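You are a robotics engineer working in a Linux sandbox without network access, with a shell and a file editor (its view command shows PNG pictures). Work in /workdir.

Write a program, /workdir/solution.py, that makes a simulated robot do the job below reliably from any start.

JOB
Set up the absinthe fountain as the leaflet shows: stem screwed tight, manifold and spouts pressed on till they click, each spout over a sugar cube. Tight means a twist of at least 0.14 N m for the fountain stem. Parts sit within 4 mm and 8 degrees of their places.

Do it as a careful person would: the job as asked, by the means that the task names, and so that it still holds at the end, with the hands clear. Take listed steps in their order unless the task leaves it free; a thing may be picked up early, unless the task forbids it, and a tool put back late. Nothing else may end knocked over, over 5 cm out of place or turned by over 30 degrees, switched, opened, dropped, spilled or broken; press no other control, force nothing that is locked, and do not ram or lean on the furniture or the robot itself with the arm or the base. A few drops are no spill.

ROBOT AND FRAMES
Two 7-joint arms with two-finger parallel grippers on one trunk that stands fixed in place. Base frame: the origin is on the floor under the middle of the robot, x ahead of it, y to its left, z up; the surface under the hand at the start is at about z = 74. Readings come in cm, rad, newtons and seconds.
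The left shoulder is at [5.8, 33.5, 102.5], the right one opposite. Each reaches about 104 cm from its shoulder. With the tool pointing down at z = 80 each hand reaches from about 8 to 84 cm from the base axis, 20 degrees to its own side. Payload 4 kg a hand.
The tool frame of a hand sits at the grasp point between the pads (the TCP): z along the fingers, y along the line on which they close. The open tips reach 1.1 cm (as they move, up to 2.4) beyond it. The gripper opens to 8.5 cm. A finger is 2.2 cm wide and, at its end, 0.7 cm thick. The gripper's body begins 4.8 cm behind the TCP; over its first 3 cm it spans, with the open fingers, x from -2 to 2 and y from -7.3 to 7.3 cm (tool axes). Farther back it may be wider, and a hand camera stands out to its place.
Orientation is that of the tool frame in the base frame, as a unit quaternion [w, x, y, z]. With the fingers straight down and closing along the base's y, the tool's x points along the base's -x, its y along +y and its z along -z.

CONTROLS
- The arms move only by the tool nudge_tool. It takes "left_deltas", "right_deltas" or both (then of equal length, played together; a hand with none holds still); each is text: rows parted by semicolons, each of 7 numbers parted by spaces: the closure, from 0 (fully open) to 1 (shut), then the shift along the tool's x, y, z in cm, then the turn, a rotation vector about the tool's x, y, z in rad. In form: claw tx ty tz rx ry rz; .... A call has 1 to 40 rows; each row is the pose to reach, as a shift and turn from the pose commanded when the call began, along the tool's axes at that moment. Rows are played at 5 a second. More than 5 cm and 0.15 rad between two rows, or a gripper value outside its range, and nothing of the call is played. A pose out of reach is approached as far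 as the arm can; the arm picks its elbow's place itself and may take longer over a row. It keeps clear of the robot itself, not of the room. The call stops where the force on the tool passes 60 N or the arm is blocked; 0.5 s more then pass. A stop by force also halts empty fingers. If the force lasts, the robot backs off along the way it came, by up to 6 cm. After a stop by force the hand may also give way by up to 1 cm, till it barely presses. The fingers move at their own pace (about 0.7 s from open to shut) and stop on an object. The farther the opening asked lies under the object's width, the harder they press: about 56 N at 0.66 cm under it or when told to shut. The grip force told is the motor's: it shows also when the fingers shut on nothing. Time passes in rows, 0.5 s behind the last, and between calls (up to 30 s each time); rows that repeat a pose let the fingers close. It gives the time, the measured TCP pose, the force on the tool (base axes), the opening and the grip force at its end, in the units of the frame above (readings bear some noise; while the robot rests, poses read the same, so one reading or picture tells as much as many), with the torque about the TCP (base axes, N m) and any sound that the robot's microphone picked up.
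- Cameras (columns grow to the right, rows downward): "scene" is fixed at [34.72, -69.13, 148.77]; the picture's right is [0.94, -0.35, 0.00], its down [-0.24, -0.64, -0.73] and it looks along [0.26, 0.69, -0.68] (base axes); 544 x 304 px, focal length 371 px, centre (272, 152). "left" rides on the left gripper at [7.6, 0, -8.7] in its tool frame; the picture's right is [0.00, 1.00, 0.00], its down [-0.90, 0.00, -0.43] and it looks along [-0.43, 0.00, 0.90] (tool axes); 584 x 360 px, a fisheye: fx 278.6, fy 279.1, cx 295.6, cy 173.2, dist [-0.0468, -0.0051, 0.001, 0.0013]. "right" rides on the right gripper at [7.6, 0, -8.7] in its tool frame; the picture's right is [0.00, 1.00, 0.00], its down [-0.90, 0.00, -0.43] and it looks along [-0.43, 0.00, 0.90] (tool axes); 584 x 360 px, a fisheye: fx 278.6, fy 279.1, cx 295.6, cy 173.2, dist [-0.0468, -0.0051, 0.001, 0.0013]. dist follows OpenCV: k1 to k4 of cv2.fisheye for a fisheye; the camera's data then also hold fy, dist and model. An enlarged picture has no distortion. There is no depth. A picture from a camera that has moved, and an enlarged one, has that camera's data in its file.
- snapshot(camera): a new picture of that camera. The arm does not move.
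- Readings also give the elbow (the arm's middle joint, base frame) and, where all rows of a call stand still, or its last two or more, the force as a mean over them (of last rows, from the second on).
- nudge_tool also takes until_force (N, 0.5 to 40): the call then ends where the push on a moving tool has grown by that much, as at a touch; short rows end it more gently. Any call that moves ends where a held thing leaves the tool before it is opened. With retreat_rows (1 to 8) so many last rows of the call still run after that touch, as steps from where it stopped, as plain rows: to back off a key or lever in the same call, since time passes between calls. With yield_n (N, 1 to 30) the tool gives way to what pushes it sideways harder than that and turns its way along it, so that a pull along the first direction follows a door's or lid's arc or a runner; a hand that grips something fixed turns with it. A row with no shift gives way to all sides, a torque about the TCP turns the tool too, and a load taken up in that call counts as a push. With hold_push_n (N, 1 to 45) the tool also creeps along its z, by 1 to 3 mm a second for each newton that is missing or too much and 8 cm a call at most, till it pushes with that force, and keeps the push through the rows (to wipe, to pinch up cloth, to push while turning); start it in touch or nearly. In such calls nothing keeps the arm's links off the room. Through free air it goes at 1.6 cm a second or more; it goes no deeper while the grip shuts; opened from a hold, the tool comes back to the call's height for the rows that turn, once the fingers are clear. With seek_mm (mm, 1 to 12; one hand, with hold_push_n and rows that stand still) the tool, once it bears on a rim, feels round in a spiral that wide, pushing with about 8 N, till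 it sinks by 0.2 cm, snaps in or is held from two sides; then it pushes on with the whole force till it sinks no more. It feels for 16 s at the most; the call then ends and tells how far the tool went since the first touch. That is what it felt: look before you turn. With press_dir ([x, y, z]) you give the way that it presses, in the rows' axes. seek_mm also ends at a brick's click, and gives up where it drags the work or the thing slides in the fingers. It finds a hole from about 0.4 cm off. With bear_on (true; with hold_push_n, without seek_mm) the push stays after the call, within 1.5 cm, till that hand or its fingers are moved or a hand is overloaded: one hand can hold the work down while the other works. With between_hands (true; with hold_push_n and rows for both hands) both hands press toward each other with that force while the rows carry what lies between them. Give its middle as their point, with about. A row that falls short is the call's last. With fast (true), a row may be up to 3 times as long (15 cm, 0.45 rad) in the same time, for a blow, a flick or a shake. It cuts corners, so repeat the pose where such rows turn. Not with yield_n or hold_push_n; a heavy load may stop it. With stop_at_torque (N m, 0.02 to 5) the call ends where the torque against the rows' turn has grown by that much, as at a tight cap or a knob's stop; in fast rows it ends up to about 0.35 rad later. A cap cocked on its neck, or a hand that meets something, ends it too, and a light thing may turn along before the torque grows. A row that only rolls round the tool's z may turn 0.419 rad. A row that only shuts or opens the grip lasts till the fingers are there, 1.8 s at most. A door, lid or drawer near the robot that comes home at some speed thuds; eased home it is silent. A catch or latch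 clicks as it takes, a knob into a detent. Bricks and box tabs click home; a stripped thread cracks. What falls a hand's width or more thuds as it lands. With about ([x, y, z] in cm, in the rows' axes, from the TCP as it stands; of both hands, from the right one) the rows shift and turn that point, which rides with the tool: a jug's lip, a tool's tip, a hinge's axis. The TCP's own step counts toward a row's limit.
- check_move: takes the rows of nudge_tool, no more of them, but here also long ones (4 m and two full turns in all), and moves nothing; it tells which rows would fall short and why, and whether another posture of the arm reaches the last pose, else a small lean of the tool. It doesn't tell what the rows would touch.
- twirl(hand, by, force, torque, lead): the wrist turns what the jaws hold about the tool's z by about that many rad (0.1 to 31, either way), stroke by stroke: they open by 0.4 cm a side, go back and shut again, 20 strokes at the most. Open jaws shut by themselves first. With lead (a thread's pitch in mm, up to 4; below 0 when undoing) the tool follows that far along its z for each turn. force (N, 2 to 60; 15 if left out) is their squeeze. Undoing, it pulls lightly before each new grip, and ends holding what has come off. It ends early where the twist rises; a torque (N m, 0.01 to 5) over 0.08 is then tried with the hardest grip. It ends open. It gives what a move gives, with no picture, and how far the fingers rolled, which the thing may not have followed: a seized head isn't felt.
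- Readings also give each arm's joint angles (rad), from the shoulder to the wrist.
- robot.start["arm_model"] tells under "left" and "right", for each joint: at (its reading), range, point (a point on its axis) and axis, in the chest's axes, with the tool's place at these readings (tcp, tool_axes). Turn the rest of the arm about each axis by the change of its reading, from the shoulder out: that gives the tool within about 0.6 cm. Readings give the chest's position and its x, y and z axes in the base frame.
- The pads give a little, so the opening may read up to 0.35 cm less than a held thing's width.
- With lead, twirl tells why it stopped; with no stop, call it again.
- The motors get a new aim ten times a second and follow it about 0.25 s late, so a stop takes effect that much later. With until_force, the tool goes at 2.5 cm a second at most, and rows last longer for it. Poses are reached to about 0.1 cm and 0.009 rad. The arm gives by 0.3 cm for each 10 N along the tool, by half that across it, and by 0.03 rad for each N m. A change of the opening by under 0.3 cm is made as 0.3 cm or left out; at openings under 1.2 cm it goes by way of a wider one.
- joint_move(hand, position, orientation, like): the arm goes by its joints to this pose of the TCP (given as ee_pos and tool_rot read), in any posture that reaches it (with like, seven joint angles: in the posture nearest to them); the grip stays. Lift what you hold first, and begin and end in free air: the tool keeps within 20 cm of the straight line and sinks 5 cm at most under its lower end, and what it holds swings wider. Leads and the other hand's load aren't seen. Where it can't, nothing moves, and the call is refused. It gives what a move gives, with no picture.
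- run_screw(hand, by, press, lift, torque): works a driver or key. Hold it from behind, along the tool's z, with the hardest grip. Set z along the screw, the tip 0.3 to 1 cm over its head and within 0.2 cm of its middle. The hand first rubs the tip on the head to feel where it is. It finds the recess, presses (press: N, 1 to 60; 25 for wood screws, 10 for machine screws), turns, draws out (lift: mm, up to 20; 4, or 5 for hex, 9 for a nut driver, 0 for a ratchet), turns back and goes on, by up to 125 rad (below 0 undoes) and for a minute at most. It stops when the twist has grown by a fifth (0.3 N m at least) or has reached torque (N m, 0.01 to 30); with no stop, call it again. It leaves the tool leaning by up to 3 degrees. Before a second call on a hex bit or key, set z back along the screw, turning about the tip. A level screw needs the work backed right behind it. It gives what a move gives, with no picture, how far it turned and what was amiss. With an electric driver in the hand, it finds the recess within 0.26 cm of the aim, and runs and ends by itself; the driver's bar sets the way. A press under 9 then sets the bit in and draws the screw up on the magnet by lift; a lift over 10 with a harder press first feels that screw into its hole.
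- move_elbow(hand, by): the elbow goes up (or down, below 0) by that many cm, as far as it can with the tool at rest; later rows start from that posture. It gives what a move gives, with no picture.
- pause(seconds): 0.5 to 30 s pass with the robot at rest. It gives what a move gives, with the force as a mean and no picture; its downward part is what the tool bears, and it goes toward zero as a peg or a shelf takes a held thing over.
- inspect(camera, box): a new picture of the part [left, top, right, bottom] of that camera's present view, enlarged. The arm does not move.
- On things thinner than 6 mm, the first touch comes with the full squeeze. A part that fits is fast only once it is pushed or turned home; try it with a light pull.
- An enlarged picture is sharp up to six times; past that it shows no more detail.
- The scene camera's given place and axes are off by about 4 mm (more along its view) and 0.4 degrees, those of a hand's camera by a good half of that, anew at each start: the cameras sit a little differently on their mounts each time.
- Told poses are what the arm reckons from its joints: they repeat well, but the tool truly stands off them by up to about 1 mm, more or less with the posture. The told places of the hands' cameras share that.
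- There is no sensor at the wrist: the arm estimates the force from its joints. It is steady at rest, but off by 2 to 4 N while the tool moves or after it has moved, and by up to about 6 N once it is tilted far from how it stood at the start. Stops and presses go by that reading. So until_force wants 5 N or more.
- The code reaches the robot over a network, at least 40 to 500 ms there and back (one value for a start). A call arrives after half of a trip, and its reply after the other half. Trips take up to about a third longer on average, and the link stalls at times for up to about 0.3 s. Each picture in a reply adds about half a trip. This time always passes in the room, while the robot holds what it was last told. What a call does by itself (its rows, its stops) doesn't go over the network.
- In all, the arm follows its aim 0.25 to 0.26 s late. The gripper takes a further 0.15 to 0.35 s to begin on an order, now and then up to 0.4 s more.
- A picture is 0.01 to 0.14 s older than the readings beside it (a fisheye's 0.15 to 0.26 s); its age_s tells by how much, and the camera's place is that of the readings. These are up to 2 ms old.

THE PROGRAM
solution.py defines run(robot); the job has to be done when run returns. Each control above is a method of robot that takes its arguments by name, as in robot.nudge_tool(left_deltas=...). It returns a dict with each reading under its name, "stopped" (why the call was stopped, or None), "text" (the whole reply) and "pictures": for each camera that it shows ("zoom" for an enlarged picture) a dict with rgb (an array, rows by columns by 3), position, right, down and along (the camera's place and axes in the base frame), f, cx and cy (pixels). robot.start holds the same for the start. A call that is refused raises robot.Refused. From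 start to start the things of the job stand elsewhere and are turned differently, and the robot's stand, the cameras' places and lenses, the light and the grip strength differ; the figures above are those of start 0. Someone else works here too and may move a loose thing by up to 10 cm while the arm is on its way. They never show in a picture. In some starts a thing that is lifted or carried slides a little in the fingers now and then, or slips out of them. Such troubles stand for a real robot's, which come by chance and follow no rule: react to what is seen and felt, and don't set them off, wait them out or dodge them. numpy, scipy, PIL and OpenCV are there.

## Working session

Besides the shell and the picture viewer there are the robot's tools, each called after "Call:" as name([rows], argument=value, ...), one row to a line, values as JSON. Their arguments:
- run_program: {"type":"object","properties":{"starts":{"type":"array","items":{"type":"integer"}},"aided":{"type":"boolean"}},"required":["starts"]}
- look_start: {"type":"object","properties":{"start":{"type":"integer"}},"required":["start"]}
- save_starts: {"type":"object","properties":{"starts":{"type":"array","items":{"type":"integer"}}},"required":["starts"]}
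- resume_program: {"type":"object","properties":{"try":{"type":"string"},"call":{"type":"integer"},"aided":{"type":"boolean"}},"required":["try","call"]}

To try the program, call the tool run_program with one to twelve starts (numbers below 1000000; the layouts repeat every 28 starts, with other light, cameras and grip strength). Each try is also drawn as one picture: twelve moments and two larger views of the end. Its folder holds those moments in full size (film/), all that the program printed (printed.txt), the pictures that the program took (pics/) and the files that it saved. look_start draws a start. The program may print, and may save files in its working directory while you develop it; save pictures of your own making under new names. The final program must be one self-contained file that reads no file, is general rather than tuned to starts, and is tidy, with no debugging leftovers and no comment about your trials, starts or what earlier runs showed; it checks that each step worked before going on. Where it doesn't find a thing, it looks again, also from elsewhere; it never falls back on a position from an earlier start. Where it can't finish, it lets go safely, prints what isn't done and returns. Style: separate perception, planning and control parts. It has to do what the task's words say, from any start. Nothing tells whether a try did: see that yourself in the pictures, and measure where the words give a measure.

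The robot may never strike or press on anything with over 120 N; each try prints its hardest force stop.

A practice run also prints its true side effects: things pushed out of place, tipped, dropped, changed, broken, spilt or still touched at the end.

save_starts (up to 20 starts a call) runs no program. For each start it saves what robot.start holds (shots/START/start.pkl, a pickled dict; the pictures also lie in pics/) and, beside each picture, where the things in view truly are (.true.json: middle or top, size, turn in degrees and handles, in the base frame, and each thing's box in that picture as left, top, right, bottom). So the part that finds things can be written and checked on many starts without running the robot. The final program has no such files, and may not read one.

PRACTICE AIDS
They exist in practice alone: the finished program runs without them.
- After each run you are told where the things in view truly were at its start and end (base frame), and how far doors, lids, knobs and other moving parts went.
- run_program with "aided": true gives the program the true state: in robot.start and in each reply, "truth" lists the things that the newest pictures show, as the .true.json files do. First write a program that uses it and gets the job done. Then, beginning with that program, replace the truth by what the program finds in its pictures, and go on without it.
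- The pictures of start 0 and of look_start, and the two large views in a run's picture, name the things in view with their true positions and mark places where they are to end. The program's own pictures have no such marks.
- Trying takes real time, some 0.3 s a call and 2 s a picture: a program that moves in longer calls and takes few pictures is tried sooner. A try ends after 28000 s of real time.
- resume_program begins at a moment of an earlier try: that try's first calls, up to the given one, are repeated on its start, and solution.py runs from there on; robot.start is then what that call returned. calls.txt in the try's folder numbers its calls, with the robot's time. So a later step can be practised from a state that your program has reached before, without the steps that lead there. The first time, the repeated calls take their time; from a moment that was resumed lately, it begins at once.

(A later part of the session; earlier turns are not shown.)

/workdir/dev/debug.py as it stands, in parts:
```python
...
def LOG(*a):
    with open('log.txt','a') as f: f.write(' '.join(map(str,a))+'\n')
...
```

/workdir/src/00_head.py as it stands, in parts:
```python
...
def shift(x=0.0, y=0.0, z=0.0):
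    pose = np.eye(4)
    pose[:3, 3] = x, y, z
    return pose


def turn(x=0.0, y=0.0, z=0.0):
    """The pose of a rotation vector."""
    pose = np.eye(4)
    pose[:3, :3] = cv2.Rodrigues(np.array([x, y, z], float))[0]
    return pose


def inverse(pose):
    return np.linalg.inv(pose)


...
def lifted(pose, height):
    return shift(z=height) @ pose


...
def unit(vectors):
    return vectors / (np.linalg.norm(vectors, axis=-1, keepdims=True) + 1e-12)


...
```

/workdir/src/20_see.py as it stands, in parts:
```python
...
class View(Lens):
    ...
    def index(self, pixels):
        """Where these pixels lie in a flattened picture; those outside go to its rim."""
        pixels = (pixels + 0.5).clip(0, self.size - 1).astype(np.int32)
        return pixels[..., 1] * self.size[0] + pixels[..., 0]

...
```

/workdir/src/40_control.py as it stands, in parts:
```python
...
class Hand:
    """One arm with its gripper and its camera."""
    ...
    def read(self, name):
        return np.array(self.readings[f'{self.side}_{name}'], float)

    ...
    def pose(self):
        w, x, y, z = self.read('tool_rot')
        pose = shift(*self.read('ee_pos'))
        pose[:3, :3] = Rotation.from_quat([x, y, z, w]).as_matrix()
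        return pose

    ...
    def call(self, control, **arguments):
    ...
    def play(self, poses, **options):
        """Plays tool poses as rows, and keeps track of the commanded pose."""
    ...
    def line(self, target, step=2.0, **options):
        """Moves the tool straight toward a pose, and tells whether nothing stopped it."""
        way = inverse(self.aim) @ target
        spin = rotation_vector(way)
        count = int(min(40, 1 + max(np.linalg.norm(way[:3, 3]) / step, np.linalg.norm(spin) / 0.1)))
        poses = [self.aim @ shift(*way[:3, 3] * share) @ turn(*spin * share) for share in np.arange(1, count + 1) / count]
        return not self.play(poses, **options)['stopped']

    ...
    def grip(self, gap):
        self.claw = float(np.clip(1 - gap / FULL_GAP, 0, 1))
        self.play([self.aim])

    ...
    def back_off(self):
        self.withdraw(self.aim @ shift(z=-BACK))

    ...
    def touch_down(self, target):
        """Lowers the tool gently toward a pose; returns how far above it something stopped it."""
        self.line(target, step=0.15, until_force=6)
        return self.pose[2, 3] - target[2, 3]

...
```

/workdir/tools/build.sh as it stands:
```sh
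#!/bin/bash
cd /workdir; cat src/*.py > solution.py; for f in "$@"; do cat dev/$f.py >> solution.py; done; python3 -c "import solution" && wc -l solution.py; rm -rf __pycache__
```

```bash
cd /workdir && cat src/50_job.py
```

```text
# ------------------------------------------------------------------ the job

@dataclass(eq=False)
class Seat:
    """Where a part belongs: at `place` on the part of the seat `support`.

    Put on lightly it stands `proud` above that; put on off centre, `rim` above it.
    The seat's `thing` is `firm` once it needs no more pressing, and `done` once it is seen to sit.
    """
    kind: Kind
    support: 'Seat'
    place: np.ndarray
    rim: float
    proud: float = 0.0
    thing: Thing = None
    firm: bool = False
    done: bool = False

    @property
    def goal(self):
        """The part's pose: on its support as that was last seen, and square with the base."""
        if self.support is None:
            return self.thing.pose
        pose = self.support.goal @ self.place
        pose[:3, 3] = apply(self.support.thing.pose, self.place[:3, 3])
        return pose

    def holds(self, pose):
        """Whether a part seen at this pose sits in the seat."""
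        off = inverse(self.goal) @ pose
        x, y, z = apply(off, self.kind.middle) - self.kind.middle
        return (np.hypot(x, y) < (0.28 if self.kind is CUBE else 0.4) and abs(z) < min(0.4, self.rim / 2)
                and tilt_of(off) < 0.09 and (self.kind is CUBE or abs(yaw_of(off)) < 0.12))


def leaflet_steps(base):
    """The seats in the order in which the leaflet fills them."""
    stem = Seat(STEM, base, shift(z=1.8), 1.2, 0.4)
    glasses = [Seat(GLASS, base, shift(side * RING_OFFSET, 0, 1.2), 0.6) for side in (1, -1)]
    grilles = [Seat(GRILLE, glass, shift(z=8.1), 0.7) for glass in glasses]
    cubes = [Seat(CUBE, grille, shift(z=0.75), 0.9) for grille in grilles]
    manifold = Seat(MANIFOLD, stem, shift(z=11.05), 1.35, 0.15)
    socket = shift(SOCKET_OFFSET, 0, SOCKET_TOP + 0.05)
    spouts = [Seat(SPOUT, manifold, turn(z=yaw) @ socket, 1.45, 0.2) for yaw in (0, np.pi)]
    seal = Seat(SEAL, manifold, shift(z=2.55), 2.45, 0.5)
    globe = Seat(GLOBE, seal, shift(z=1.25), 1.75)
    lid = Seat(LID, globe, shift(z=10.2), 0.8)
    return [stem, *glasses, *grilles, *cubes, manifold, *spouts, seal, globe, lid]


SEARCH_OFFSETS = [(0, 0), (0, 0)] + [
    radius * np.array([np.cos(angle), np.sin(angle)]) for radius, count in ((0.13, 6), (0.26, 12))
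    for angle in sorted(around(count), key=lambda angle: round(abs(np.sin(angle)), 2))]
TIGHTENING_TORQUE, THREAD_LEAD = 0.25, 1.25
PRESS_LIMITS = {MANIFOLD: 56, SPOUT: 45, SEAL: 28}
PRESS_THROUGH_GRIP = 26
MOST_SETBACKS = 6


class Job:
    def __init__(self, robot):
        readings = dict(robot.start)
        self.hands = [Hand(robot, side, readings) for side in ('left', 'right')]
        self.by_arm = {hand.arm: hand for hand in self.hands}
        self.place = Workplace(self.hands)
        self.base = Seat(BASE, None, np.eye(4), 0)
        self.seats = leaflet_steps(self.base)
        self.misgivings = Counter()

    # Moving parts about

    def close_in(self, hand, thing, grasp):
        tool = thing.pose @ grasp.pose
        hand.move(tool @ shift(z=-0.6 * BACK))
        if not hand.line(tool, step=0.5, until_force=9) and distance(hand.pose, tool) > 0.2:
            raise Lost(thing, f'the {hand.side} hand met something on its way to the {thing.kind.name}')

    def pick(self, hand, thing, stance):
        thing.pose, grasp = stance.pose, stance.grasp
        hand.grip(grasp.opening)
        self.place.go(hand, stance.tool @ shift(z=-BACK))
        thing.pose = self.place.sight(hand, thing, resting_doubt(thing, 0.45))
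        self.close_in(hand, thing, grasp)
        self.place.sight_between_fingers(hand, thing)
        hand.take(thing, grasp)
        self.place.sight_between_fingers(hand, thing)
        hand.hold = inverse(hand.pose) @ thing.pose
        hand.move(lifted(hand.aim, RISE), step=1.5)

    def put_down(self, hand, stance):
        """Sets the held thing down on the table."""
        self.place.go(hand, lifted(hand.tool_for(stance.pose), RISE))
        self.place.sight_held(hand)
        tool = hand.tool_for(stance.pose)
        hand.move(lifted(tool, 1.0))
        hand.touch_down(lifted(tool, -0.15))
        hand.held.pose = stance.pose
        hand.release()
        hand.back_off()

    def hand_over(self, give, take):
        giver, taker = self.by_arm[give.arm], self.by_arm[take.arm]
        thing = giver.held
        self.place.go(giver, giver.tool_for(give.pose))
        self.place.sight_held(giver)
        giver.move(giver.tool_for(give.pose))
        taker.grip(take.grasp.opening)
        taker.travel(take.tool @ shift(z=-BACK), self.place.space(taker))
        offered = Thing(thing.kind, thing.pose @ inverse(give.pose) @ take.pose)
        offered.pose = self.place.sight_offered(taker, offered)
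        self.close_in(taker, offered, take.grasp)
        taker.take(offered, take.grasp)
        taker.held = thing
        giver.release()
        giver.back_off()
        self.place.sight_held(taker)
        self.place.park(giver)
        return taker

    def bring(self, seat):
        """Gets a part into a hand that can fit it; returns the hand and its stance at the seat."""
        thing = min(self.place.loose(seat.kind), key=lambda thing: distance(thing.pose, seat.goal), default=None)
        if thing is None:
            self.place.take_stock()
            raise Trouble(f'a {seat.kind.name} had to be looked for again')
        for _ in range(3):
            transfer = plan_transfer(list(self.by_arm), thing, seat.goal, self.place.space(without=thing), self.misgivings)
            self.misgivings.update({(stance.arm, stance.grasp) for stance in (transfer.pick, transfer.place)})
            hand = self.by_arm[transfer.pick.arm]
            self.pick(hand, thing, transfer.pick)
            if transfer.meeting:
                hand = self.hand_over(*transfer.meeting)
            if transfer.final:
                return hand, transfer.place
            self.put_down(hand, transfer.place)
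        raise Trouble(f'the {thing.kind.name} does not get to its place')

    # Fitting

    def move_base(self, pose):
        change = pose @ inverse(self.base.thing.pose)
        for thing in self.place.things:
            if thing.fitted:
                thing.pose = change @ thing.pose

    def sight_support(self, hand, seat, tool):
        """Looks past the held part at what it is to be put on."""
        place, support, point = self.place, seat.support.thing, seat.goal[:3, 3]
        place.go(hand, plan_lookout(hand.arm, tool, point, place.space(hand), hand.gap, hand.load()))
        if seat.kind in (STEM, MANIFOLD):
            self.move_base(place.sight(hand, self.base.thing, [0.35, 0.35, 0, 0, 0, 0.02]))
        if support.kind is BASE:
            self.move_base(place.sight(hand, support, [0.25, 0.25, 0, 0, 0, 0], point, 6.5))
        else:
            support.pose = place.sight(hand, support, resting_doubt(support, 0.2), support.top, 5.5)

    def snap_in(self, hand):
        """Pushes the held part home, and tells whether it clicked or at least withstands a light pull."""
        hand.press(PRESS_THROUGH_GRIP)
        return hand.clicked or not hand.line(lifted(hand.aim, 1.0), step=0.15, until_force=8)

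    def insert(self, hand, seat, spin):
        """Lowers the held part into its seat; where it lands on the rim, tries again close by."""
        hand.move(lifted(hand.tool_for(seat.goal @ spin), RISE))
        hand.clicked = False
        for tries, offset in enumerate(SEARCH_OFFSETS):
            self.place.sight_held(hand, 0.04 if tries else 0.01)
            tool = hand.tool_for(seat.goal @ spin)
            tool[:2, 3] += turn(z=yaw_of(tool))[:2, :2] @ offset
            hand.move(lifted(tool, seat.rim + 0.6), step=1.0)
            height = hand.touch_down(lifted(tool, -0.2)) - 0.2
            if height < (seat.proud + seat.rim) / 2 and (seat.kind is not SPOUT or self.snap_in(hand)):
                return
            hand.move(lifted(tool, seat.rim + 0.6))
        raise Trouble(f'the {seat.kind.name} does not go into its place')

    def screw(self, hand, seat, tool):
        """Turns the stem down its thread till it is tight."""
        hand.move(lifted(tool, seat.proud), step=0.5)
        for _ in range(3):
            if hand.twirl(TIGHTENING_TORQUE, THREAD_LEAD):
                return True
        return False

    def put_on(self, seat):
        hand, stance = self.bring(seat)
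        thing, spin = hand.held, inverse(seat.goal) @ stance.pose
        self.sight_support(hand, seat, stance.tool)
        self.insert(hand, seat, spin)
        hand.release()
        thing.pose = seat.goal
        if seat.kind is STEM and not self.screw(hand, seat, seat.goal @ spin @ stance.grasp.pose):
            thing.pose = lifted(seat.goal, seat.proud)
            raise Trouble('the stem does not get tight')
        thing.fitted, seat.thing, seat.firm = True, thing, hand.clicked or seat.kind not in PRESS_LIMITS
        hand.back_off()

    def press_home(self, seat):
        """Presses a part home with the fingertips."""
        thing = seat.thing
        options = stances(itertools.product(self.by_arm, TOUCHES[seat.kind]), seat.kind, thing.pose,
                          self.place.space(without=thing))
        if not options:
            raise Trouble(f'no hand can press on the {seat.kind.name}')
        hold, stance = min(options.items(), key=lambda option: option[1].cost + self.misgivings[option[0]]
                           + 0.02 * distance(self.by_arm[option[1].arm].pose, option[1].tool))
        self.misgivings[hold] += 1
        hand = self.by_arm[stance.arm]
        hand.grip(stance.grasp.opening)
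        self.place.go(hand, lifted(stance.tool, RISE))
        x, y, _ = (self.place.sight(hand, thing, [0.2, 0.2, 0.15, 0, 0, 0]) - thing.pose)[:3, 3]
        hand.move(shift(x, y, 1.0 + seat.proud) @ stance.tool)
        hand.clicked = False
        hand.press(PRESS_LIMITS[seat.kind])
        seat.firm = hand.clicked or seat.kind is SEAL
        hand.withdraw(lifted(hand.aim, RISE))

    def vacate(self, seat):
        """Takes it that a seat's part, and all that stood on it, is loose again."""
        for above in self.seats:
            if above.support is seat and above.thing:
                above.thing.missed = True
                self.vacate(above)
        seat.thing.fitted, seat.thing, seat.firm, seat.done = False, None, False, False

    def verify(self, seat):
        """Makes sure by sight that a part sits in its place."""
        thing, pose = seat.thing, None
        for pose in self.place.sightings(thing):
            if seat.holds(pose):
                return
        if pose is None:
            raise Lost(thing, f'the {thing.kind.name} does not show in its place')
        self.vacate(seat)
        thing.pose = pose
        raise Trouble(f'the {thing.kind.name} does not sit as it should')

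    def fill(self, seat):
        if seat.thing is None:
            self.put_on(seat)
        for _ in range(3):
            if not seat.firm:
                self.press_home(seat)
        self.verify(seat)
        seat.done = True
        self.misgivings.clear()

    # Getting ready, at the start and after a setback

    def get_clear(self, hand):
        """Takes a hand away from what it is close to, and opens it if it is empty."""
        if self.place.space(hand).clearance(hand.balls()) < 2.5:
            hand.withdraw(lifted(hand.aim, RISE) if hand.held else hand.aim @ shift(z=-BACK))

    def set_aside(self, hand):
        self.put_down(hand, plan_setting_aside(hand.arm, hand.grasp, hand.held.kind, self.place.space()))

    def find_fountain(self):
        """Looks again for the base, and for the parts on it that were missed."""
        base = self.base.thing
        loose = [thing for thing in self.place.things if not thing.fitted and not thing.missed]
        found = next((thing for overview in self.place.overviews(base.middle)
                      for thing in overview.identify(BASE, 1, loose)), None)
        if found is None:
            raise Trouble('the base is not to be found')
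        self.move_base(max(poses_alike(BASE, found.pose), key=lambda pose: pose[:3, 0] @ base.pose[:3, 0]))
        base.missed = False
        for seat in self.seats:
            if seat.thing and seat.thing.missed:
                if next(self.place.sightings(seat.thing), None) is None:
                    self.vacate(seat)
                else:
                    seat.thing.missed = False

    def get_ready(self):
        """Sees to it that the hands are clear and empty, all things are known and the cameras are calibrated."""
        place = self.place
        for hand in sorted(self.hands, key=lambda hand: hand.held is not None):
            self.get_clear(hand)
            if hand.held is None:
                hand.grip(FULL_GAP)
        if any(thing.missed and thing.fitted for thing in place.things):
            self.find_fountain()
        missed = [thing for thing in place.things if thing.missed]
        place.things = [thing for thing in place.things if not thing.missed]
        if missed or self.base.thing is None:
            place.take_stock(missed[0].middle if missed else None)
        for hand in self.hands:
            if hand.held:
                self.set_aside(hand)
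        if self.base.thing is None:
            if not place.loose(BASE):
                raise Trouble('the base is not to be found')
            self.base.thing = place.loose(BASE)[0]
            self.base.thing.fitted = True
        for hand in self.hands:
            if not hand.calibrated:
                place.calibrate(hand, self.misgivings)

    # The whole

    def work(self):
        """Fills the seats that are open, and at last looks over all that carries nothing."""
        self.get_ready()
        for seat in self.seats:
            if not seat.done:
                self.fill(seat)
        for seat in self.seats:
            if seat.kind in (CUBE, SPOUT):
                self.verify(seat)

    def finish(self):
        for hand in sorted(self.hands, key=lambda hand: hand.held is not None):
            with contextlib.suppress(Trouble):
                self.get_clear(hand)
                if hand.held:
                    self.set_aside(hand)
                self.place.park(hand)
        for seat in self.seats:
            if not seat.done:
                print(f'Not done: a {seat.kind.name} is not in its place.')
            elif not seat.firm:
                print(f'Not done: a {seat.kind.name} is in its place but did not click.')

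    def run(self):
        setbacks = Counter()
        try:
            while max(setbacks.values(), default=0) < MOST_SETBACKS:
                try:
                    self.work()
                    break
                except Trouble as trouble:
                    print(f'Setback: {trouble}.')
                    setbacks[sum(seat.done for seat in self.seats)] += 1
        finally:
            self.finish()


def run(robot):
    Job(robot).run()
```

```bash
cd /workdir && ls runs | tail -8 && cat > dev/e2.py <<'EOF'

def T(h,name='rubber seal'):
    r=h.call('snapshot',camera=h.side)
    return {t['name'][-4:]:(t['centre'],t['tilt'],t['yaw']) for t in r['truth'] if t['name'] in(name,'fountain base','manifold')}
def run(robot):
    rd=dict(robot.start);h=Hand(robot,'left',rd);h.claw=1-0.7/8.5
    P=h.pose;P[:3,3]=46.07,16.70,96.5
    t=T(h);LOG('==',t,h.pose)
    c=np.array(t['seal'][0])-h.pose[:3,3];c[2]=0;out=-unit(c)
    # frame on the rim under the grip: x outward
    R=shift(*(P[:3,3]+c+2.0*out))@turn(z=np.arctan2(out[1],out[0]));R[2,3]=91.85
    def tool(x,y,z,lean): return R@shift(x,y,0)@turn(y=lean)@shift(z=z)@inverse(R)@P
    for x,y in((0,0),(.12,0),(-.12,0),(0,.15),(0,-.15),(-.15,.2),(.2,-.2)):
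        h.line(tool(x-.25,y,.5,.22),step=.3)
        h.line(tool(x-.25,y,-.2,.22),step=.15,until_force=6)
        h.line(tool(x+.1,y,-.3,.22),step=.1,until_force=8)
        h.play([tool(x+.1,y,-.3,l) for l in np.linspace(.2,0,8)],until_force=10)
        LOG('== up',x,y,T(h))
        h.line(tool(x,y,-1.2,0),step=.15,until_force=10)
        LOG('== in',x,y,T(h))
        h.line(lifted(h.aim,97.1-h.aim[2,3]),step=.3)
EOF
tools/build.sh debug e2
```

```text
021_start9
022_start1
023_start1
024_start11
024_start2
024_start29
024_start5
025_start2
1847 solution.py
```

Call:
resume_program(try="024_start2", call=293, aided=true)

```text
start 2: the program ran to its end; ended at 809 s after 57 calls; force stops 0; side effects: fount seal is still touched; picture: runs/026_start2/film.png
truly, at the start (base frame, cm): fountain base middle [46.9, 18.4, 75.5], turned 5.0 degrees; absinthe glass middle [43.0, 36.5, 78.4], turned -150.0 degrees; sugar grille middle [75.9, 23.2, 74.8], turned -31.0 degrees; sugar cube middle [73.0, -5.6, 76.8], turned -97.0 degrees; absinthe glass middle [60.9, 63.2, 78.4], turned 105.0 degrees; sugar grille middle [55.5, 38.5, 74.8], turned 51.0 degrees; sugar cube middle [73.0, -9.4, 76.8], turned -83.0 degrees; drip spout middle [78.9, 0.4, 74.7], turned -104.0 degrees; drip spout middle [39.4, -7.3, 74.7], turned 111.0 degrees; rubber seal middle [49.9, -17.9, 75.5], turned -144.0 degrees; water globe middle [69.1, -30.8, 79.5], turned 30.0 degrees; fountain lid middle [46.1, -30.8, 76.0], turned -6.0 degrees; fountain stem middle [70.4, 9.4, 75.6], turned 107.0 degrees; manifold middle [57.3, -2.5, 76.5], turned -30.0 degrees; spout block middle [71.8, -7.5, 75.0], turned -90.0 degrees
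truly, at the end (base frame, cm): fountain base middle [46.8, 18.2, 75.5], turned 5.0 degrees; absinthe glass middle [43.0, 36.5, 78.4], turned -150.0 degrees; sugar grille middle [75.9, 23.2, 74.8], turned -31.0 degrees; sugar cube middle [73.0, -5.6, 76.8], turned -97.0 degrees; absinthe glass middle [60.9, 63.2, 78.4], turned 105.0 degrees; sugar grille middle [55.5, 38.5, 74.8], turned 51.0 degrees; sugar cube middle [73.0, -9.4, 76.8], turned -83.0 degrees; drip spout middle [40.3, 17.6, 90.0], turned -174.0 degrees; drip spout middle [53.3, 18.8, 90.0], turned 5.0 degrees; rubber seal middle [46.6, 18.2, 94.1], turned -126.0 degrees; water globe middle [69.1, -30.8, 79.5], turned 30.0 degrees; fountain lid middle [46.1, -30.8, 76.0], turned -6.0 degrees; fountain stem middle [46.8, 18.2, 82.0], turned 110.0 degrees; manifold middle [46.8, 18.2, 89.3], turned 5.0 degrees; spout block middle [71.8, -7.5, 75.0], turned -90.0 degrees
```

```bash
cd /workdir && grep -v '^ \|^#.*snapshot' runs/026_start2/log.txt | sed 's/stopped in row [0-9]* (left hand): //; s/nudge //; s/until_force=/uf/' | cut -c1-170
```

```text
== {'base': ([46.8, 18.3, 75.5], 0, 5.0), 'seal': ([46.8, 18.3, 94.1], 0, -126.0), 'fold': ([46.8, 18.3, 89.3], 0, 6.0)} [[ 0.91 -0.42  0.   46.03]
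#2 743.9 l  p=45.67 15.93 96.90 F=0.0 0.9 -0.2 g=1.09/24.5 
#3 745.4 l uf6 p=45.74 16.08 96.23 F=1.4 2.0 -1.6 g=1.09/24.2 
#4 746.8 l uf8 p=45.65 15.81 96.13 F=1.5 1.6 -2.0 g=1.09/24.8 
#5 748.9 l uf10 p=46.04 16.66 96.28 F=2.2 1.5 -1.0 g=1.09/24.3 
== up 0 0 {'base': ([46.8, 18.3, 75.5], 0, 5.0), 'seal': ([46.9, 18.3, 93.1], 0, -126.0), 'fold': ([46.8, 18.3, 89.3], 0, 6.0)}
#7 750.8 l uf10 p=46.04 16.65 96.13 F=2.1 0.3 -0.8 g=1.09/24.3 UNTIL
== in 0 0 {'base': ([46.8, 18.3, 75.5], 0, 5.0), 'seal': ([46.9, 18.3, 93.0], 1, -126.0), 'fold': ([46.8, 18.3, 89.3], 0, 6.0)}
#9 752.2 l  p=46.03 16.64 97.14 F=1.2 -0.8 -1.8 g=1.09/24.3 
#10 753.6 l  p=45.65 15.76 96.99 F=1.1 0.6 2.1 g=1.09/24.0 
#11 755.2 l uf6 p=45.72 15.97 96.23 F=1.5 0.0 1.0 g=1.09/24.5 
#12 756.5 l uf8 p=45.64 15.80 96.23 F=2.9 2.8 2.4 g=1.09/24.3 
#13 758.7 l uf10 p=46.00 16.59 96.28 F=2.2 3.3 0.9 g=1.09/25.2 
== up 0.12 0 {'base': ([46.8, 18.3, 75.5], 0, 5.0), 'seal': ([46.8, 18.2, 93.1], 0, -126.0), 'fold': ([46.8, 18.3, 89.4], 0, 6.0)}
#15 760.9 l uf10 p=46.05 16.63 95.97 F=1.7 2.1 2.3 g=1.09/24.5 UNTIL
== in 0.12 0 {'base': ([46.8, 18.3, 75.5], 0, 5.0), 'seal': ([46.9, 18.3, 92.8], 0, -126.0), 'fold': ([46.8, 18.3, 89.3], 0, 6.0)}
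#17 762.5 l  p=45.96 16.48 97.09 F=1.3 -0.3 -0.8 g=1.09/23.8 
#18 763.7 l  p=45.73 15.86 96.94 F=0.7 0.8 -1.8 g=1.09/23.8 
#19 765.2 l uf6 p=45.77 16.08 96.20 F=1.7 2.4 -0.9 g=1.09/24.4 
#20 766.6 l uf8 p=45.61 15.74 96.12 F=0.3 1.8 1.0 g=1.09/24.2 
#21 768.8 l uf10 p=45.99 16.58 96.20 F=0.4 2.1 1.8 g=1.09/24.3 
== up -0.12 0 {'base': ([46.8, 18.2, 75.5], 0, 4.0), 'seal': ([46.8, 18.2, 93.0], 0, -126.0), 'fold': ([46.8, 18.2, 89.3], 0, 5.0)}
#23 770.8 l uf10 p=46.02 16.62 95.96 F=1.2 0.5 1.2 g=1.09/24.5 UNTIL
== in -0.12 0 {'base': ([46.8, 18.2, 75.5], 0, 4.0), 'seal': ([46.8, 18.2, 92.8], 0, -126.0), 'fold': ([46.8, 18.2, 89.3], 0, 5.0)}
#25 772.3 l  p=46.01 16.54 97.09 F=2.1 0.3 -0.8 g=1.09/24.5 
#26 773.4 l  p=45.85 15.78 96.91 F=0.3 0.9 -1.1 g=1.09/24.7 
#27 775.0 l uf6 p=45.93 15.94 96.25 F=0.1 0.8 -0.5 g=1.09/24.4 
#28 776.3 l uf8 p=45.78 15.71 96.14 F=-0.2 3.2 0.6 g=1.09/24.7 
#29 778.5 l uf10 p=46.12 16.54 96.50 F=-0.2 3.0 4.7 g=1.09/24.0 
== up 0 0.15 {'base': ([46.8, 18.2, 75.5], 0, 5.0), 'seal': ([47.0, 18.2, 93.3], 1, -126.0), 'fold': ([46.8, 18.2, 89.3], 0, 5.0)}
#31 780.4 l uf10 p=46.12 16.48 96.53 F=0.7 -0.2 1.5 g=1.09/24.7 UNTIL
== in 0 0.15 {'base': ([46.8, 18.2, 75.5], 0, 5.0), 'seal': ([47.0, 18.1, 93.4], 1, -126.0), 'fold': ([46.8, 18.2, 89.3], 0, 5.0)}
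#33 781.4 l  p=46.19 16.50 97.02 F=0.6 0.3 0.1 g=1.09/24.5 
#34 782.6 l  p=45.65 16.01 96.87 F=0.5 2.4 -1.7 g=1.09/24.5 
#35 784.1 l uf6 p=45.60 16.11 96.17 F=0.3 2.0 -0.3 g=1.09/24.7 
#36 785.5 l uf8 p=45.51 15.82 96.03 F=3.1 2.9 -1.7 g=1.09/23.7 
#37 787.6 l uf10 p=45.93 16.70 96.49 F=-0.3 1.2 4.5 g=1.09/24.7 
== up 0 -0.15 {'base': ([46.8, 18.2, 75.5], 0, 5.0), 'seal': ([46.8, 18.3, 93.3], 1, -126.0), 'fold': ([46.8, 18.2, 89.3], 0, 5.0)}
#39 789.1 l uf10 p=45.94 16.64 96.33 F=1.4 -0.8 0.0 g=1.09/24.4 UNTIL
== in 0 -0.15 {'base': ([46.8, 18.2, 75.5], 0, 5.0), 'seal': ([46.8, 18.3, 93.2], 4, -126.0), 'fold': ([46.8, 18.2, 89.3], 0, 5.0)}
#41 790.4 l  p=45.91 16.66 97.09 F=2.5 -1.2 -0.9 g=1.09/24.3 
#42 791.5 l  p=45.95 15.97 96.88 F=1.7 1.5 0.0 g=1.09/25.2 
#43 793.0 l uf6 p=46.01 16.05 96.15 F=0.3 1.1 -1.8 g=1.09/24.9 
#44 794.4 l uf8 p=45.82 15.78 96.07 F=0.3 1.5 -0.2 g=1.09/24.4 
#45 796.6 l uf10 p=46.25 16.66 96.47 F=-0.9 2.1 3.4 g=1.09/24.4 
== up -0.15 0.2 {'base': ([46.8, 18.2, 75.5], 0, 5.0), 'seal': ([47.1, 18.4, 93.4], 3, -126.0), 'fold': ([46.8, 18.2, 89.3], 0, 5.0)}
#47 798.4 l uf10 p=46.24 16.68 96.45 F=1.0 1.7 0.5 g=1.09/24.5 UNTIL
== in -0.15 0.2 {'base': ([46.8, 18.2, 75.5], 0, 5.0), 'seal': ([47.1, 18.4, 93.4], 4, -126.0), 'fold': ([46.8, 18.2, 89.3], 0, 5.0)}
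#49 799.7 l  p=46.20 16.68 97.05 F=1.6 2.0 -0.5 g=1.09/24.8 
#50 801.2 l  p=45.47 15.81 96.88 F=0.5 1.0 1.1 g=1.09/24.7 
#51 802.8 l uf6 p=45.48 15.96 96.17 F=2.0 0.7 -1.2 g=1.09/24.0 
#52 804.1 l uf8 p=45.38 15.71 96.11 F=2.2 2.8 -0.6 g=1.09/25.2 
#53 806.3 l uf10 p=45.80 16.49 96.48 F=0.7 2.2 5.0 g=1.09/25.0 
== up 0.2 -0.2 {'base': ([46.8, 18.2, 75.5], 0, 5.0), 'seal': ([46.6, 18.2, 93.4], 4, -126.0), 'fold': ([46.8, 18.2, 89.3], 0, 5.0)}
#55 808.1 l uf10 p=45.82 16.47 96.46 F=1.5 1.3 -0.3 g=1.09/24.4 UNTIL
== in 0.2 -0.2 {'base': ([46.8, 18.2, 75.5], 0, 5.0), 'seal': ([46.6, 18.2, 93.4], 4, -126.0), 'fold': ([46.8, 18.2, 89.3], 0, 5.0)}
#57 809.4 l  p=45.73 16.47 97.13 F=0.9 0.8 -1.9 g=1.09/25.0 
```

```bash
cd /workdir && python3 - <<'EOF'
s=open('dev/e2.py').read()
a=s.index('    for x,y in((0,0)')
s=s[:a]+'''    for x,y in((0,.12),(0,-.12),(0,.15),(0,-.15),(-.15,.2),(.15,-.2),(0,0)):
        h.line(tool(x-.3,y,.5,.25),step=.3)
        h.line(tool(x-.3,y,-.15,.25),step=.15,until_force=6)
        h.play([tool(x+dx,y,z,l) for dx,z,l in np.linspace((-.3,-.2,.25),(.05,-.8,.25),8)],until_force=16)
        LOG('== dip',x,y,T(h))
        h.play([tool(x+dx,y,z,l) for dx,z,l in np.linspace((.05,-.8,.25),(0,-.9,0),10)],until_force=16)
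        LOG('== up',x,y,T(h))
        h.line(lifted(h.aim,97.1-h.aim[2,3]),step=.3)
'''
s=s.replace("t['name'][-4:]:(t['centre'],t['tilt'],t['yaw'])","t['name'][-4:]:(t['centre'],t['tilt'])").replace(",'fountain base','manifold'",",'manifold'")
open('dev/e2.py','w').write(s)
EOF
tools/build.sh debug e2
```

```text
1846 solution.py
```

Call:
resume_program(try="024_start2", call=293, aided=true)

```text
start 2: the program ran to its end; ended at 809 s after 50 calls; force stops 0; side effects: fount seal is still touched; picture: runs/027_start2/film.png
truly, at the start (base frame, cm): fountain base middle [46.9, 18.4, 75.5], turned 5.0 degrees; absinthe glass middle [43.0, 36.5, 78.4], turned -150.0 degrees; sugar grille middle [75.9, 23.2, 74.8], turned -31.0 degrees; sugar cube middle [73.0, -5.6, 76.8], turned -97.0 degrees; absinthe glass middle [60.9, 63.2, 78.4], turned 105.0 degrees; sugar grille middle [55.5, 38.5, 74.8], turned 51.0 degrees; sugar cube middle [73.0, -9.4, 76.8], turned -83.0 degrees; drip spout middle [78.9, 0.4, 74.7], turned -104.0 degrees; drip spout middle [39.4, -7.3, 74.7], turned 111.0 degrees; rubber seal middle [49.9, -17.9, 75.5], turned -144.0 degrees; water globe middle [69.1, -30.8, 79.5], turned 30.0 degrees; fountain lid middle [46.1, -30.8, 76.0], turned -6.0 degrees; fountain stem middle [70.4, 9.4, 75.6], turned 107.0 degrees; manifold middle [57.3, -2.5, 76.5], turned -30.0 degrees; spout block middle [71.8, -7.5, 75.0], turned -90.0 degrees
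truly, at the end (base frame, cm): fountain base middle [46.8, 18.3, 75.5], turned 5.0 degrees; absinthe glass middle [43.0, 36.5, 78.4], turned -150.0 degrees; sugar grille middle [75.9, 23.2, 74.8], turned -31.0 degrees; sugar cube middle [73.0, -5.6, 76.8], turned -97.0 degrees; absinthe glass middle [60.9, 63.2, 78.4], turned 105.0 degrees; sugar grille middle [55.5, 38.5, 74.8], turned 51.0 degrees; sugar cube middle [73.0, -9.4, 76.8], turned -83.0 degrees; drip spout middle [40.4, 17.7, 90.0], turned -174.0 degrees; drip spout middle [53.3, 19.0, 90.0], turned 6.0 degrees; rubber seal middle [47.0, 18.4, 94.2], turned -126.0 degrees; water globe middle [69.1, -30.8, 79.5], turned 30.0 degrees; fountain lid middle [46.1, -30.8, 76.0], turned -6.0 degrees; fountain stem middle [46.8, 18.3, 82.0], turned 111.0 degrees; manifold middle [46.8, 18.3, 89.3], turned 6.0 degrees; spout block middle [71.8, -7.5, 75.0], turned -90.0 degrees
```

```bash
cd /workdir && grep -v '^ \|^#.*snapshot\|l  p=\|uf6' runs/027_start2/log.txt | sed 's/stopped in row [0-9]* (left hand): //; s/nudge //; s/until_force=/uf/' | grep -v 'l  p=\|uf6' | cut -c1-170
```

```text
== {'seal': ([46.8, 18.3, 94.1], 0), 'fold': ([46.8, 18.3, 89.3], 0)} [[ 0.91 -0.42  0.   46.03]
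#4 747.6 l uf16 p=45.76 15.84 96.04 F=1.2 3.5 5.6 g=1.09/24.6 
== dip 0 0.12 {'seal': ([46.9, 18.1, 93.4], 14), 'fold': ([46.9, 18.3, 89.3], 0)}
#6 750.2 l uf16 p=46.14 16.75 96.40 F=-1.1 2.7 14.1 g=1.09/24.6 
== up 0 0.12 {'seal': ([47.0, 18.4, 93.3], 3), 'fold': ([46.9, 18.3, 89.3], 0)}
#11 756.9 l uf16 p=45.57 15.86 95.71 F=-1.4 2.2 0.0 g=1.09/24.0 
== dip 0 -0.12 {'seal': ([46.7, 18.2, 93.2], 17), 'fold': ([46.8, 18.3, 89.3], 0)}
#13 759.5 l uf16 p=45.96 16.63 96.30 F=-0.7 -0.5 9.7 g=1.12/24.8 
== up 0 -0.12 {'seal': ([46.8, 18.3, 93.2], 5), 'fold': ([46.9, 18.3, 89.3], 0)}
#18 766.5 l uf16 p=45.82 15.78 95.89 F=-1.7 2.0 3.5 g=1.12/25.0 
== dip 0 0.15 {'seal': ([47.0, 18.1, 93.4], 19), 'fold': ([46.9, 18.3, 89.3], 0)}
#20 769.1 l uf16 p=46.21 16.70 96.35 F=-2.7 3.1 15.6 g=1.12/25.2 
== up 0 0.15 {'seal': ([47.1, 18.4, 93.3], 6), 'fold': ([46.9, 18.3, 89.3], 0)}
#25 775.8 l uf16 p=45.51 15.88 95.68 F=1.3 1.7 0.6 g=1.12/24.8 
== dip 0 -0.15 {'seal': ([46.7, 18.2, 93.2], 19), 'fold': ([46.8, 18.3, 89.3], 0)}
#27 778.4 l uf16 p=45.96 16.65 96.12 F=-0.8 -0.6 8.1 g=1.12/25.5 
== up 0 -0.15 {'seal': ([46.8, 18.4, 93.2], 8), 'fold': ([46.9, 18.3, 89.3], 0)}
#32 785.4 l uf16 p=45.93 15.84 95.89 F=2.1 2.5 4.6 g=1.12/25.2 
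== dip -0.15 0.2 {'seal': ([47.1, 18.2, 93.5], 22), 'fold': ([46.8, 18.3, 89.3], 0)}
#34 788.0 l uf16 p=46.35 16.80 96.32 F=-1.5 2.8 11.1 g=1.12/25.1 
== up -0.15 0.2 {'seal': ([47.3, 18.6, 93.4], 8), 'fold': ([46.9, 18.3, 89.3], 0)}
#39 795.1 l uf16 p=45.40 15.72 95.68 F=0.9 1.8 -0.2 g=1.12/25.7 
== dip 0.15 -0.2 {'seal': ([46.6, 18.1, 93.3], 22), 'fold': ([46.8, 18.3, 89.3], 0)}
#41 797.8 l uf16 p=45.85 16.56 96.10 F=1.7 -0.6 7.2 g=1.12/24.8 
== up 0.15 -0.2 {'seal': ([46.8, 18.3, 93.2], 9), 'fold': ([46.8, 18.3, 89.3], 0)}
#46 804.3 l uf16 p=45.66 15.78 95.73 F=1.3 1.2 -0.7 g=1.12/25.2 
== dip 0 0 {'seal': ([46.9, 18.1, 93.4], 22), 'fold': ([46.8, 18.3, 89.3], 0)}
#48 807.0 l uf16 p=45.99 16.63 96.15 F=-3.0 0.7 8.3 g=1.12/25.3 
== up 0 0 {'seal': ([46.9, 18.4, 93.2], 8), 'fold': ([46.9, 18.3, 89.3], 0)}
```

```bash
cd /workdir && python3 - <<'EOF'
s=open('dev/e2.py').read()
a=s.index('    # frame on the rim')
s=s[:a]+'''    P[:2,3]=46.04,16.66
    out=unit(P[:3,0]*[1,1,0])
    R=shift(*(P[:3,3]+c+2.0*out))@turn(z=np.arctan2(out[1],out[0]));R[2,3]=91.85
    def tool(x,y,z,lean): return R@shift(x,y,0)@turn(y=lean)@shift(z=z)@inverse(R)@P
    for x,y in((0,0),(-.12,0),(.12,0),(0,.07),(0,-.07),(0,.14),(0,-.14),(.2,0),(0,0)):
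        h.line(tool(x-.4,y,.5,.18),step=.3)
        h.play([tool(x+dx,y,z,l) for dx,z,l in [*np.linspace((-.4,.2,.18),(-.4,-.2,.18),3),*np.linspace((-.3,-.2,.18),(.12,-.2,.18),4),*np.linspace((.12,-.2,.15),(.12,-.25,0),6)]],until_force=10)
        LOG('== up',x,y,T(h))
        h.line(tool(x,y,-1.2,0),step=.15,until_force=10)
        LOG('== in',x,y,T(h))
        h.line(lifted(h.aim,97.1-h.aim[2,3]),step=.3)
'''
open('dev/e2.py','w').write(s)
EOF
tools/build.sh debug e2
```

```text
1846 solution.py
```

Call:
resume_program(try="024_start2", call=293, aided=true)

```text
start 2: the program ran to its end; ended at 807 s after 55 calls; force stops 0; side effects: fount seal is still touched; picture: runs/028_start2/film.png
truly, at the start (base frame, cm): fountain base middle [46.9, 18.4, 75.5], turned 5.0 degrees; absinthe glass middle [43.0, 36.5, 78.4], turned -150.0 degrees; sugar grille middle [75.9, 23.2, 74.8], turned -31.0 degrees; sugar cube middle [73.0, -5.6, 76.8], turned -97.0 degrees; absinthe glass middle [60.9, 63.2, 78.4], turned 105.0 degrees; sugar grille middle [55.5, 38.5, 74.8], turned 51.0 degrees; sugar cube middle [73.0, -9.4, 76.8], turned -83.0 degrees; drip spout middle [78.9, 0.4, 74.7], turned -104.0 degrees; drip spout middle [39.4, -7.3, 74.7], turned 111.0 degrees; rubber seal middle [49.9, -17.9, 75.5], turned -144.0 degrees; water globe middle [69.1, -30.8, 79.5], turned 30.0 degrees; fountain lid middle [46.1, -30.8, 76.0], turned -6.0 degrees; fountain stem middle [70.4, 9.4, 75.6], turned 107.0 degrees; manifold middle [57.3, -2.5, 76.5], turned -30.0 degrees; spout block middle [71.8, -7.5, 75.0], turned -90.0 degrees
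truly, at the end (base frame, cm): fountain base middle [46.9, 18.3, 75.5], turned 5.0 degrees; absinthe glass middle [43.0, 36.5, 78.4], turned -150.0 degrees; sugar grille middle [75.9, 23.2, 74.8], turned -31.0 degrees; sugar cube middle [73.0, -5.6, 76.8], turned -97.0 degrees; absinthe glass middle [60.9, 63.2, 78.4], turned 105.0 degrees; sugar grille middle [55.5, 38.5, 74.8], turned 51.0 degrees; sugar cube middle [73.0, -9.4, 76.8], turned -83.0 degrees; drip spout middle [40.4, 17.7, 90.0], turned -174.0 degrees; drip spout middle [53.3, 18.9, 90.0], turned 6.0 degrees; rubber seal middle [47.2, 18.1, 93.9], turned -126.0 degrees; water globe middle [69.1, -30.8, 79.5], turned 30.0 degrees; fountain lid middle [46.1, -30.8, 76.0], turned -6.0 degrees; fountain stem middle [46.9, 18.3, 82.0], turned 111.0 degrees; manifold middle [46.9, 18.3, 89.3], turned 6.0 degrees; spout block middle [71.8, -7.5, 75.0], turned -90.0 degrees
```

```bash
cd /workdir && grep -v '^ \|^#.*snapshot\|l  p=\|uf6' runs/028_start2/log.txt | sed 's/stopped in row [0-9]* (left hand): //; s/nudge //; s/until_force=/uf/' | grep -v 'l  p=\|uf6' | cut -c1-170
```

```text
== {'seal': ([46.8, 18.3, 94.1], 0), 'fold': ([46.8, 18.3, 89.3], 0)} [[ 0.91 -0.42  0.   46.03]
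#3 746.8 l uf10 p=46.11 16.68 96.31 F=-1.6 2.0 -0.3 g=1.09/24.4 
== up 0 0 {'seal': ([46.9, 18.3, 93.1], 0), 'fold': ([46.9, 18.3, 89.3], 0)}
#5 748.8 l uf10 p=46.06 16.67 96.07 F=0.4 0.8 -1.9 g=1.09/25.2 UNTIL
== in 0 0 {'seal': ([46.9, 18.3, 92.9], 0), 'fold': ([46.8, 18.3, 89.3], 0)}
#9 754.3 l uf10 p=46.09 16.69 96.51 F=-1.7 3.1 5.3 g=1.09/24.6 
== up -0.12 0 {'seal': ([46.9, 18.3, 93.3], 1), 'fold': ([46.9, 18.3, 89.3], 0)}
#11 756.0 l uf10 p=46.07 16.69 96.52 F=1.1 1.5 2.0 g=1.09/24.5 UNTIL
== in -0.12 0 {'seal': ([46.9, 18.3, 93.3], 1), 'fold': ([46.8, 18.3, 89.3], 0)}
#15 761.3 l uf10 p=46.20 16.56 96.56 F=-3.2 3.7 5.7 g=1.09/24.3 
== up 0.12 0 {'seal': ([46.9, 18.2, 93.3], 1), 'fold': ([46.9, 18.2, 89.4], 0)}
#17 763.0 l uf10 p=46.20 16.59 96.58 F=-2.4 3.4 1.0 g=1.09/24.3 UNTIL
== in 0.12 0 {'seal': ([46.9, 18.2, 93.3], 1), 'fold': ([46.9, 18.3, 89.3], 0)}
#21 767.3 l uf10 p=46.86 16.32 96.52 F=-0.4 2.1 0.3 g=1.09/24.0 UNTIL
== up 0 0.07 {'seal': ([47.1, 18.2, 93.3], 11), 'fold': ([46.9, 18.3, 89.3], 0)}
#23 769.8 l uf10 p=46.33 16.57 95.97 F=-1.5 2.9 3.0 g=1.09/24.1 UNTIL
== in 0 0.07 {'seal': ([47.0, 18.3, 92.8], 3), 'fold': ([46.9, 18.3, 89.3], 0)}
#27 775.4 l uf10 p=46.13 16.62 96.26 F=-3.7 3.1 2.5 g=1.09/23.6 
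== up 0 -0.07 {'seal': ([46.9, 18.3, 93.0], 1), 'fold': ([46.9, 18.3, 89.3], 0)}
#29 777.2 l uf10 p=46.11 16.65 96.15 F=-2.4 1.4 0.4 g=1.09/24.8 UNTIL
== in 0 -0.07 {'seal': ([46.9, 18.3, 93.0], 0), 'fold': ([46.9, 18.3, 89.3], 0)}
#33 782.8 l uf10 p=46.18 16.70 96.32 F=-3.9 4.6 0.7 g=1.09/24.0 
== up 0 0.14 {'seal': ([46.9, 18.3, 93.1], 1), 'fold': ([46.9, 18.3, 89.3], 0)}
#35 784.8 l uf10 p=46.15 16.65 96.12 F=-1.9 3.9 -0.4 g=1.09/24.1 UNTIL
== in 0 0.14 {'seal': ([46.9, 18.3, 92.9], 1), 'fold': ([46.9, 18.3, 89.3], 0)}
#39 789.9 l uf10 p=46.56 16.26 96.72 F=0.4 1.3 -1.2 g=1.09/24.3 UNTIL
== up 0 -0.14 {'seal': ([47.0, 18.0, 93.5], 8), 'fold': ([46.9, 18.3, 89.3], 0)}
#41 791.6 l uf10 p=46.37 16.32 96.69 F=-0.7 2.6 0.3 g=1.09/24.3 UNTIL
== in 0 -0.14 {'seal': ([46.9, 18.1, 93.5], 5), 'fold': ([46.9, 18.3, 89.3], 0)}
#45 795.8 l uf10 p=46.91 16.30 96.72 F=-0.9 1.4 -0.9 g=1.09/24.4 UNTIL
== up 0.2 0 {'seal': ([47.2, 18.2, 93.5], 10), 'fold': ([46.9, 18.3, 89.3], 0)}
#47 798.3 l uf10 p=46.36 16.52 96.10 F=-2.6 1.5 2.7 g=1.09/24.3 UNTIL
== in 0.2 0 {'seal': ([47.0, 18.2, 92.9], 3), 'fold': ([46.9, 18.3, 89.3], 0)}
#51 803.8 l uf10 p=46.17 16.59 96.23 F=-2.5 3.0 1.4 g=1.09/24.4 
== up 0 0 {'seal': ([47.0, 18.2, 93.0], 1), 'fold': ([46.9, 18.2, 89.4], 0)}
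#53 805.6 l uf10 p=46.15 16.64 96.18 F=-1.2 2.4 0.6 g=1.09/24.0 UNTIL
== in 0 0 {'seal': ([46.9, 18.3, 92.9], 1), 'fold': ([46.9, 18.3, 89.3], 0)}
```

```bash
cd /workdir && cat > dev/e3.py <<'EOF'

def run(robot):
    rd=dict(robot.start);h=Hand(robot,'left',rd);h.claw=1-0.7/8.5
    P=h.pose;P[:3,3]=46.01,16.70,96.5
    for k in range(44):
        o=0.03*np.sqrt(k)*np.array([np.cos(2.4*k),np.sin(2.4*k)])
        h.line(shift(*o,0.6)@P,step=1)
        h.touch_down(shift(*o,-1.5)@P)
        LOG('==',k,o,h.pose[:3,3]-P[:3,3])
        h.line(shift(*o,0.6)@P)
EOF
tools/build.sh debug e3
```

```text
1836 solution.py
```

Call:
resume_program(try="024_start2", call=293, aided=true)

```text
start 2: the program ran to its end; ended at 901 s after 132 calls; force stops 0; side effects: fount seal is still touched; picture: runs/029_start2/film.png
truly, at the start (base frame, cm): fountain base middle [46.9, 18.4, 75.5], turned 5.0 degrees; absinthe glass middle [43.0, 36.5, 78.4], turned -150.0 degrees; sugar grille middle [75.9, 23.2, 74.8], turned -31.0 degrees; sugar cube middle [73.0, -5.6, 76.8], turned -97.0 degrees; absinthe glass middle [60.9, 63.2, 78.4], turned 105.0 degrees; sugar grille middle [55.5, 38.5, 74.8], turned 51.0 degrees; sugar cube middle [73.0, -9.4, 76.8], turned -83.0 degrees; drip spout middle [78.9, 0.4, 74.7], turned -104.0 degrees; drip spout middle [39.4, -7.3, 74.7], turned 111.0 degrees; rubber seal middle [49.9, -17.9, 75.5], turned -144.0 degrees; water globe middle [69.1, -30.8, 79.5], turned 30.0 degrees; fountain lid middle [46.1, -30.8, 76.0], turned -6.0 degrees; fountain stem middle [70.4, 9.4, 75.6], turned 107.0 degrees; manifold middle [57.3, -2.5, 76.5], turned -30.0 degrees; spout block middle [71.8, -7.5, 75.0], turned -90.0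 degrees
truly, at the end (base frame, cm): fountain base middle [46.8, 18.3, 75.5], turned 5.0 degrees; absinthe glass middle [43.0, 36.5, 78.4], turned -150.0 degrees; sugar grille middle [75.9, 23.2, 74.8], turned -31.0 degrees; sugar cube middle [73.0, -5.6, 76.8], turned -97.0 degrees; absinthe glass middle [60.9, 63.2, 78.4], turned 105.0 degrees; sugar grille middle [55.5, 38.5, 74.8], turned 51.0 degrees; sugar cube middle [73.0, -9.4, 76.8], turned -83.0 degrees; drip spout middle [40.4, 17.7, 90.0], turned -174.0 degrees; drip spout middle [53.3, 19.0, 90.0], turned 6.0 degrees; rubber seal middle [46.6, 18.4, 94.0], turned -126.0 degrees; water globe middle [69.1, -30.8, 79.5], turned 30.0 degrees; fountain lid middle [46.1, -30.8, 76.0], turned -6.0 degrees; fountain stem middle [46.8, 18.3, 82.0], turned 111.0 degrees; manifold middle [46.8, 18.3, 89.3], turned 6.0 degrees; spout block middle [71.8, -7.5, 75.0], turned -90.0 degrees
```

```bash
cd /workdir && grep '^==' runs/029_start2/log.txt | tr -d '[]=' | awk '{printf "%s: %s %s > %s %s %s | ", $1,$2,$3,$4,$5,$6; if (NR%2==0) print ""}'
```

```text
0: 0. 0. > 0.04 -0.01 -0.5 | 1: -0.02 0.02 > -0.03 0.03 0.05 | 
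2: 0. -0.04 > 0. -0.04 -0.33 | 3: 0.03 0.04 > 0.02 0.06 -0.36 | 
4: -0.06 -0.01 > -0.06 -0.01 0.05 | 5: 0.06 -0.04 > 0.11 -0.03 0.03 | 
6: -0.02 0.07 > -0.06 0.06 0.04 | 7: -0.04 -0.07 > -0.05 -0.07 0.04 | 
8: 0.08 0.03 > 0.13 0.01 0.01 | 9: -0.08 0.03 > -0.14 0.09 0.05 | 
10: 0.04 -0.09 > 0.06 -0.08 0.04 | 11: 0.03 0.09 > 0.03 0.08 -0.01 | 
12: -0.09 -0.05 > -0.09 -0.06 0.02 | 13: 0.11 -0.02 > 0.13 -0.01 0.03 | 
14: -0.06 0.09 > -0.09 0.12 0.01 | 15: -0.01 -0.12 > -0.03 -0.2 0.03 | 
16: 0.09 0.08 > 0.11 0.11 -0.02 | 17: -0.12 0.01 > -0.14 0.02 0.03 | 
18: 0.09 -0.09 > 0.1 -0.09 0.03 | 19: -0.01 0.13 > -0.06 0.12 0. | 
20: -0.09 -0.1 > -0.08 -0.11 0.04 | 21: 0.14 0.02 > 0.18 0.05 0.01 | 
22: -0.12 0.08 > -0.13 0.07 0.03 | 23: 0.03 -0.14 > 0.08 -0.17 0.03 | 
24: 0.07 0.13 > 0.05 0.18 -0.01 | 25: -0.14 -0.05 > -0.14 -0.11 0.05 | 
26: 0.14 -0.06 > 0.15 -0.06 0.03 | 27: -0.06 0.14 > -0.05 0.2 0.01 | 
28: -0.05 -0.15 > -0.09 -0.17 0.04 | 29: 0.14 0.08 > 0.16 0.09 0. | 
30: -0.16 0.04 > -0.17 0.07 0.02 | 31: 0.09 -0.14 > 0.1 -0.14 0.06 | 
32: 0.03 0.17 > -0.01 0.12 0. | 33: -0.14 -0.11 > -0.1 -0.06 0.03 | 
34: 0.17 -0.01 > 0.2 -0.05 0.02 | 35: -0.12 0.13 > -0.19 0.11 0.04 | 
36: 0. -0.18 > 0.07 -0.16 0.04 | 37: 0.12 0.14 > 0.06 0.13 -0.01 | 
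38: -0.18 -0.02 > -0.15 -0.02 0.04 | 39: 0.15 -0.11 > 0.18 -0.08 0.04 | 
40: -0.03 0.19 > -0.08 0.15 0.02 | 41: -0.1 -0.16 > -0.07 -0.17 0.06 | 
42: 0.19 0.05 > 0.13 0.06 0. | 43: -0.18 0.09 > -0.13 0.1 0.05 | 
```

```bash
cd /workdir && cat > dev/e3.py <<'EOF'

def T(h,name='rubber seal'):
    r=h.call('snapshot',camera=h.side)
    return {t['name'][-4:]:(t['centre'],t['tilt']) for t in r['truth'] if t['name'] in(name,'manifold')}
def run(robot):
    rd=dict(robot.start);h=Hand(robot,'left',rd);h.claw=1-0.7/8.5
    P=h.pose;P[:3,3]=46.02,16.70,96.5
    for k in range(14):
        o=0.03*np.sqrt(k)*np.array([np.cos(2.4*k),np.sin(2.4*k)])
        h.line(shift(*o,0.6)@P,step=1)
        if h.touch_down(shift(*o,-1.5)@P)<1.3: break
        h.line(shift(*o,0.6)@P)
    for k in range(5):
        h.line(lifted(h.aim,-0.6),step=.15,until_force=16)
        LOG('==',T(h))
    h.line(h.pose,step=.4)
    h.grip(2.3);LOG('==',T(h))
    h.back_off();LOG('==',T(h))
EOF
tools/build.sh debug e3
```

```text
1844 solution.py
```

Call:
resume_program(try="024_start2", call=293, aided=true)

```text
start 2: the program ran to its end; ended at 757 s after 17 calls; force stops 0; side effects: none; picture: runs/030_start2/film.png
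truly, at the start (base frame, cm): fountain base middle [46.9, 18.4, 75.5], turned 5.0 degrees; absinthe glass middle [43.0, 36.5, 78.4], turned -150.0 degrees; sugar grille middle [75.9, 23.2, 74.8], turned -31.0 degrees; sugar cube middle [73.0, -5.6, 76.8], turned -97.0 degrees; absinthe glass middle [60.9, 63.2, 78.4], turned 105.0 degrees; sugar grille middle [55.5, 38.5, 74.8], turned 51.0 degrees; sugar cube middle [73.0, -9.4, 76.8], turned -83.0 degrees; drip spout middle [78.9, 0.4, 74.7], turned -104.0 degrees; drip spout middle [39.4, -7.3, 74.7], turned 111.0 degrees; rubber seal middle [49.9, -17.9, 75.5], turned -144.0 degrees; water globe middle [69.1, -30.8, 79.5], turned 30.0 degrees; fountain lid middle [46.1, -30.8, 76.0], turned -6.0 degrees; fountain stem middle [70.4, 9.4, 75.6], turned 107.0 degrees; manifold middle [57.3, -2.5, 76.5], turned -30.0 degrees; spout block middle [71.8, -7.5, 75.0], turned -90.0 degrees
truly, at the end (base frame, cm): fountain base middle [46.8, 18.3, 75.5], turned 5.0 degrees; absinthe glass middle [43.0, 36.5, 78.4], turned -150.0 degrees; sugar grille middle [75.9, 23.2, 74.8], turned -31.0 degrees; sugar cube middle [73.0, -5.6, 76.8], turned -97.0 degrees; absinthe glass middle [60.9, 63.2, 78.4], turned 105.0 degrees; sugar grille middle [55.5, 38.5, 74.8], turned 51.0 degrees; sugar cube middle [73.0, -9.4, 76.8], turned -83.0 degrees; drip spout middle [40.4, 17.7, 90.0], turned -174.0 degrees; drip spout middle [53.3, 19.0, 90.0], turned 6.0 degrees; rubber seal middle [46.9, 18.3, 91.6], turned -126.0 degrees; water globe middle [69.1, -30.8, 79.5], turned 30.0 degrees; fountain lid middle [46.1, -30.8, 76.0], turned -6.0 degrees; fountain stem middle [46.8, 18.3, 82.0], turned 111.0 degrees; manifold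 middle [46.8, 18.3, 89.3], turned 6.0 degrees
```

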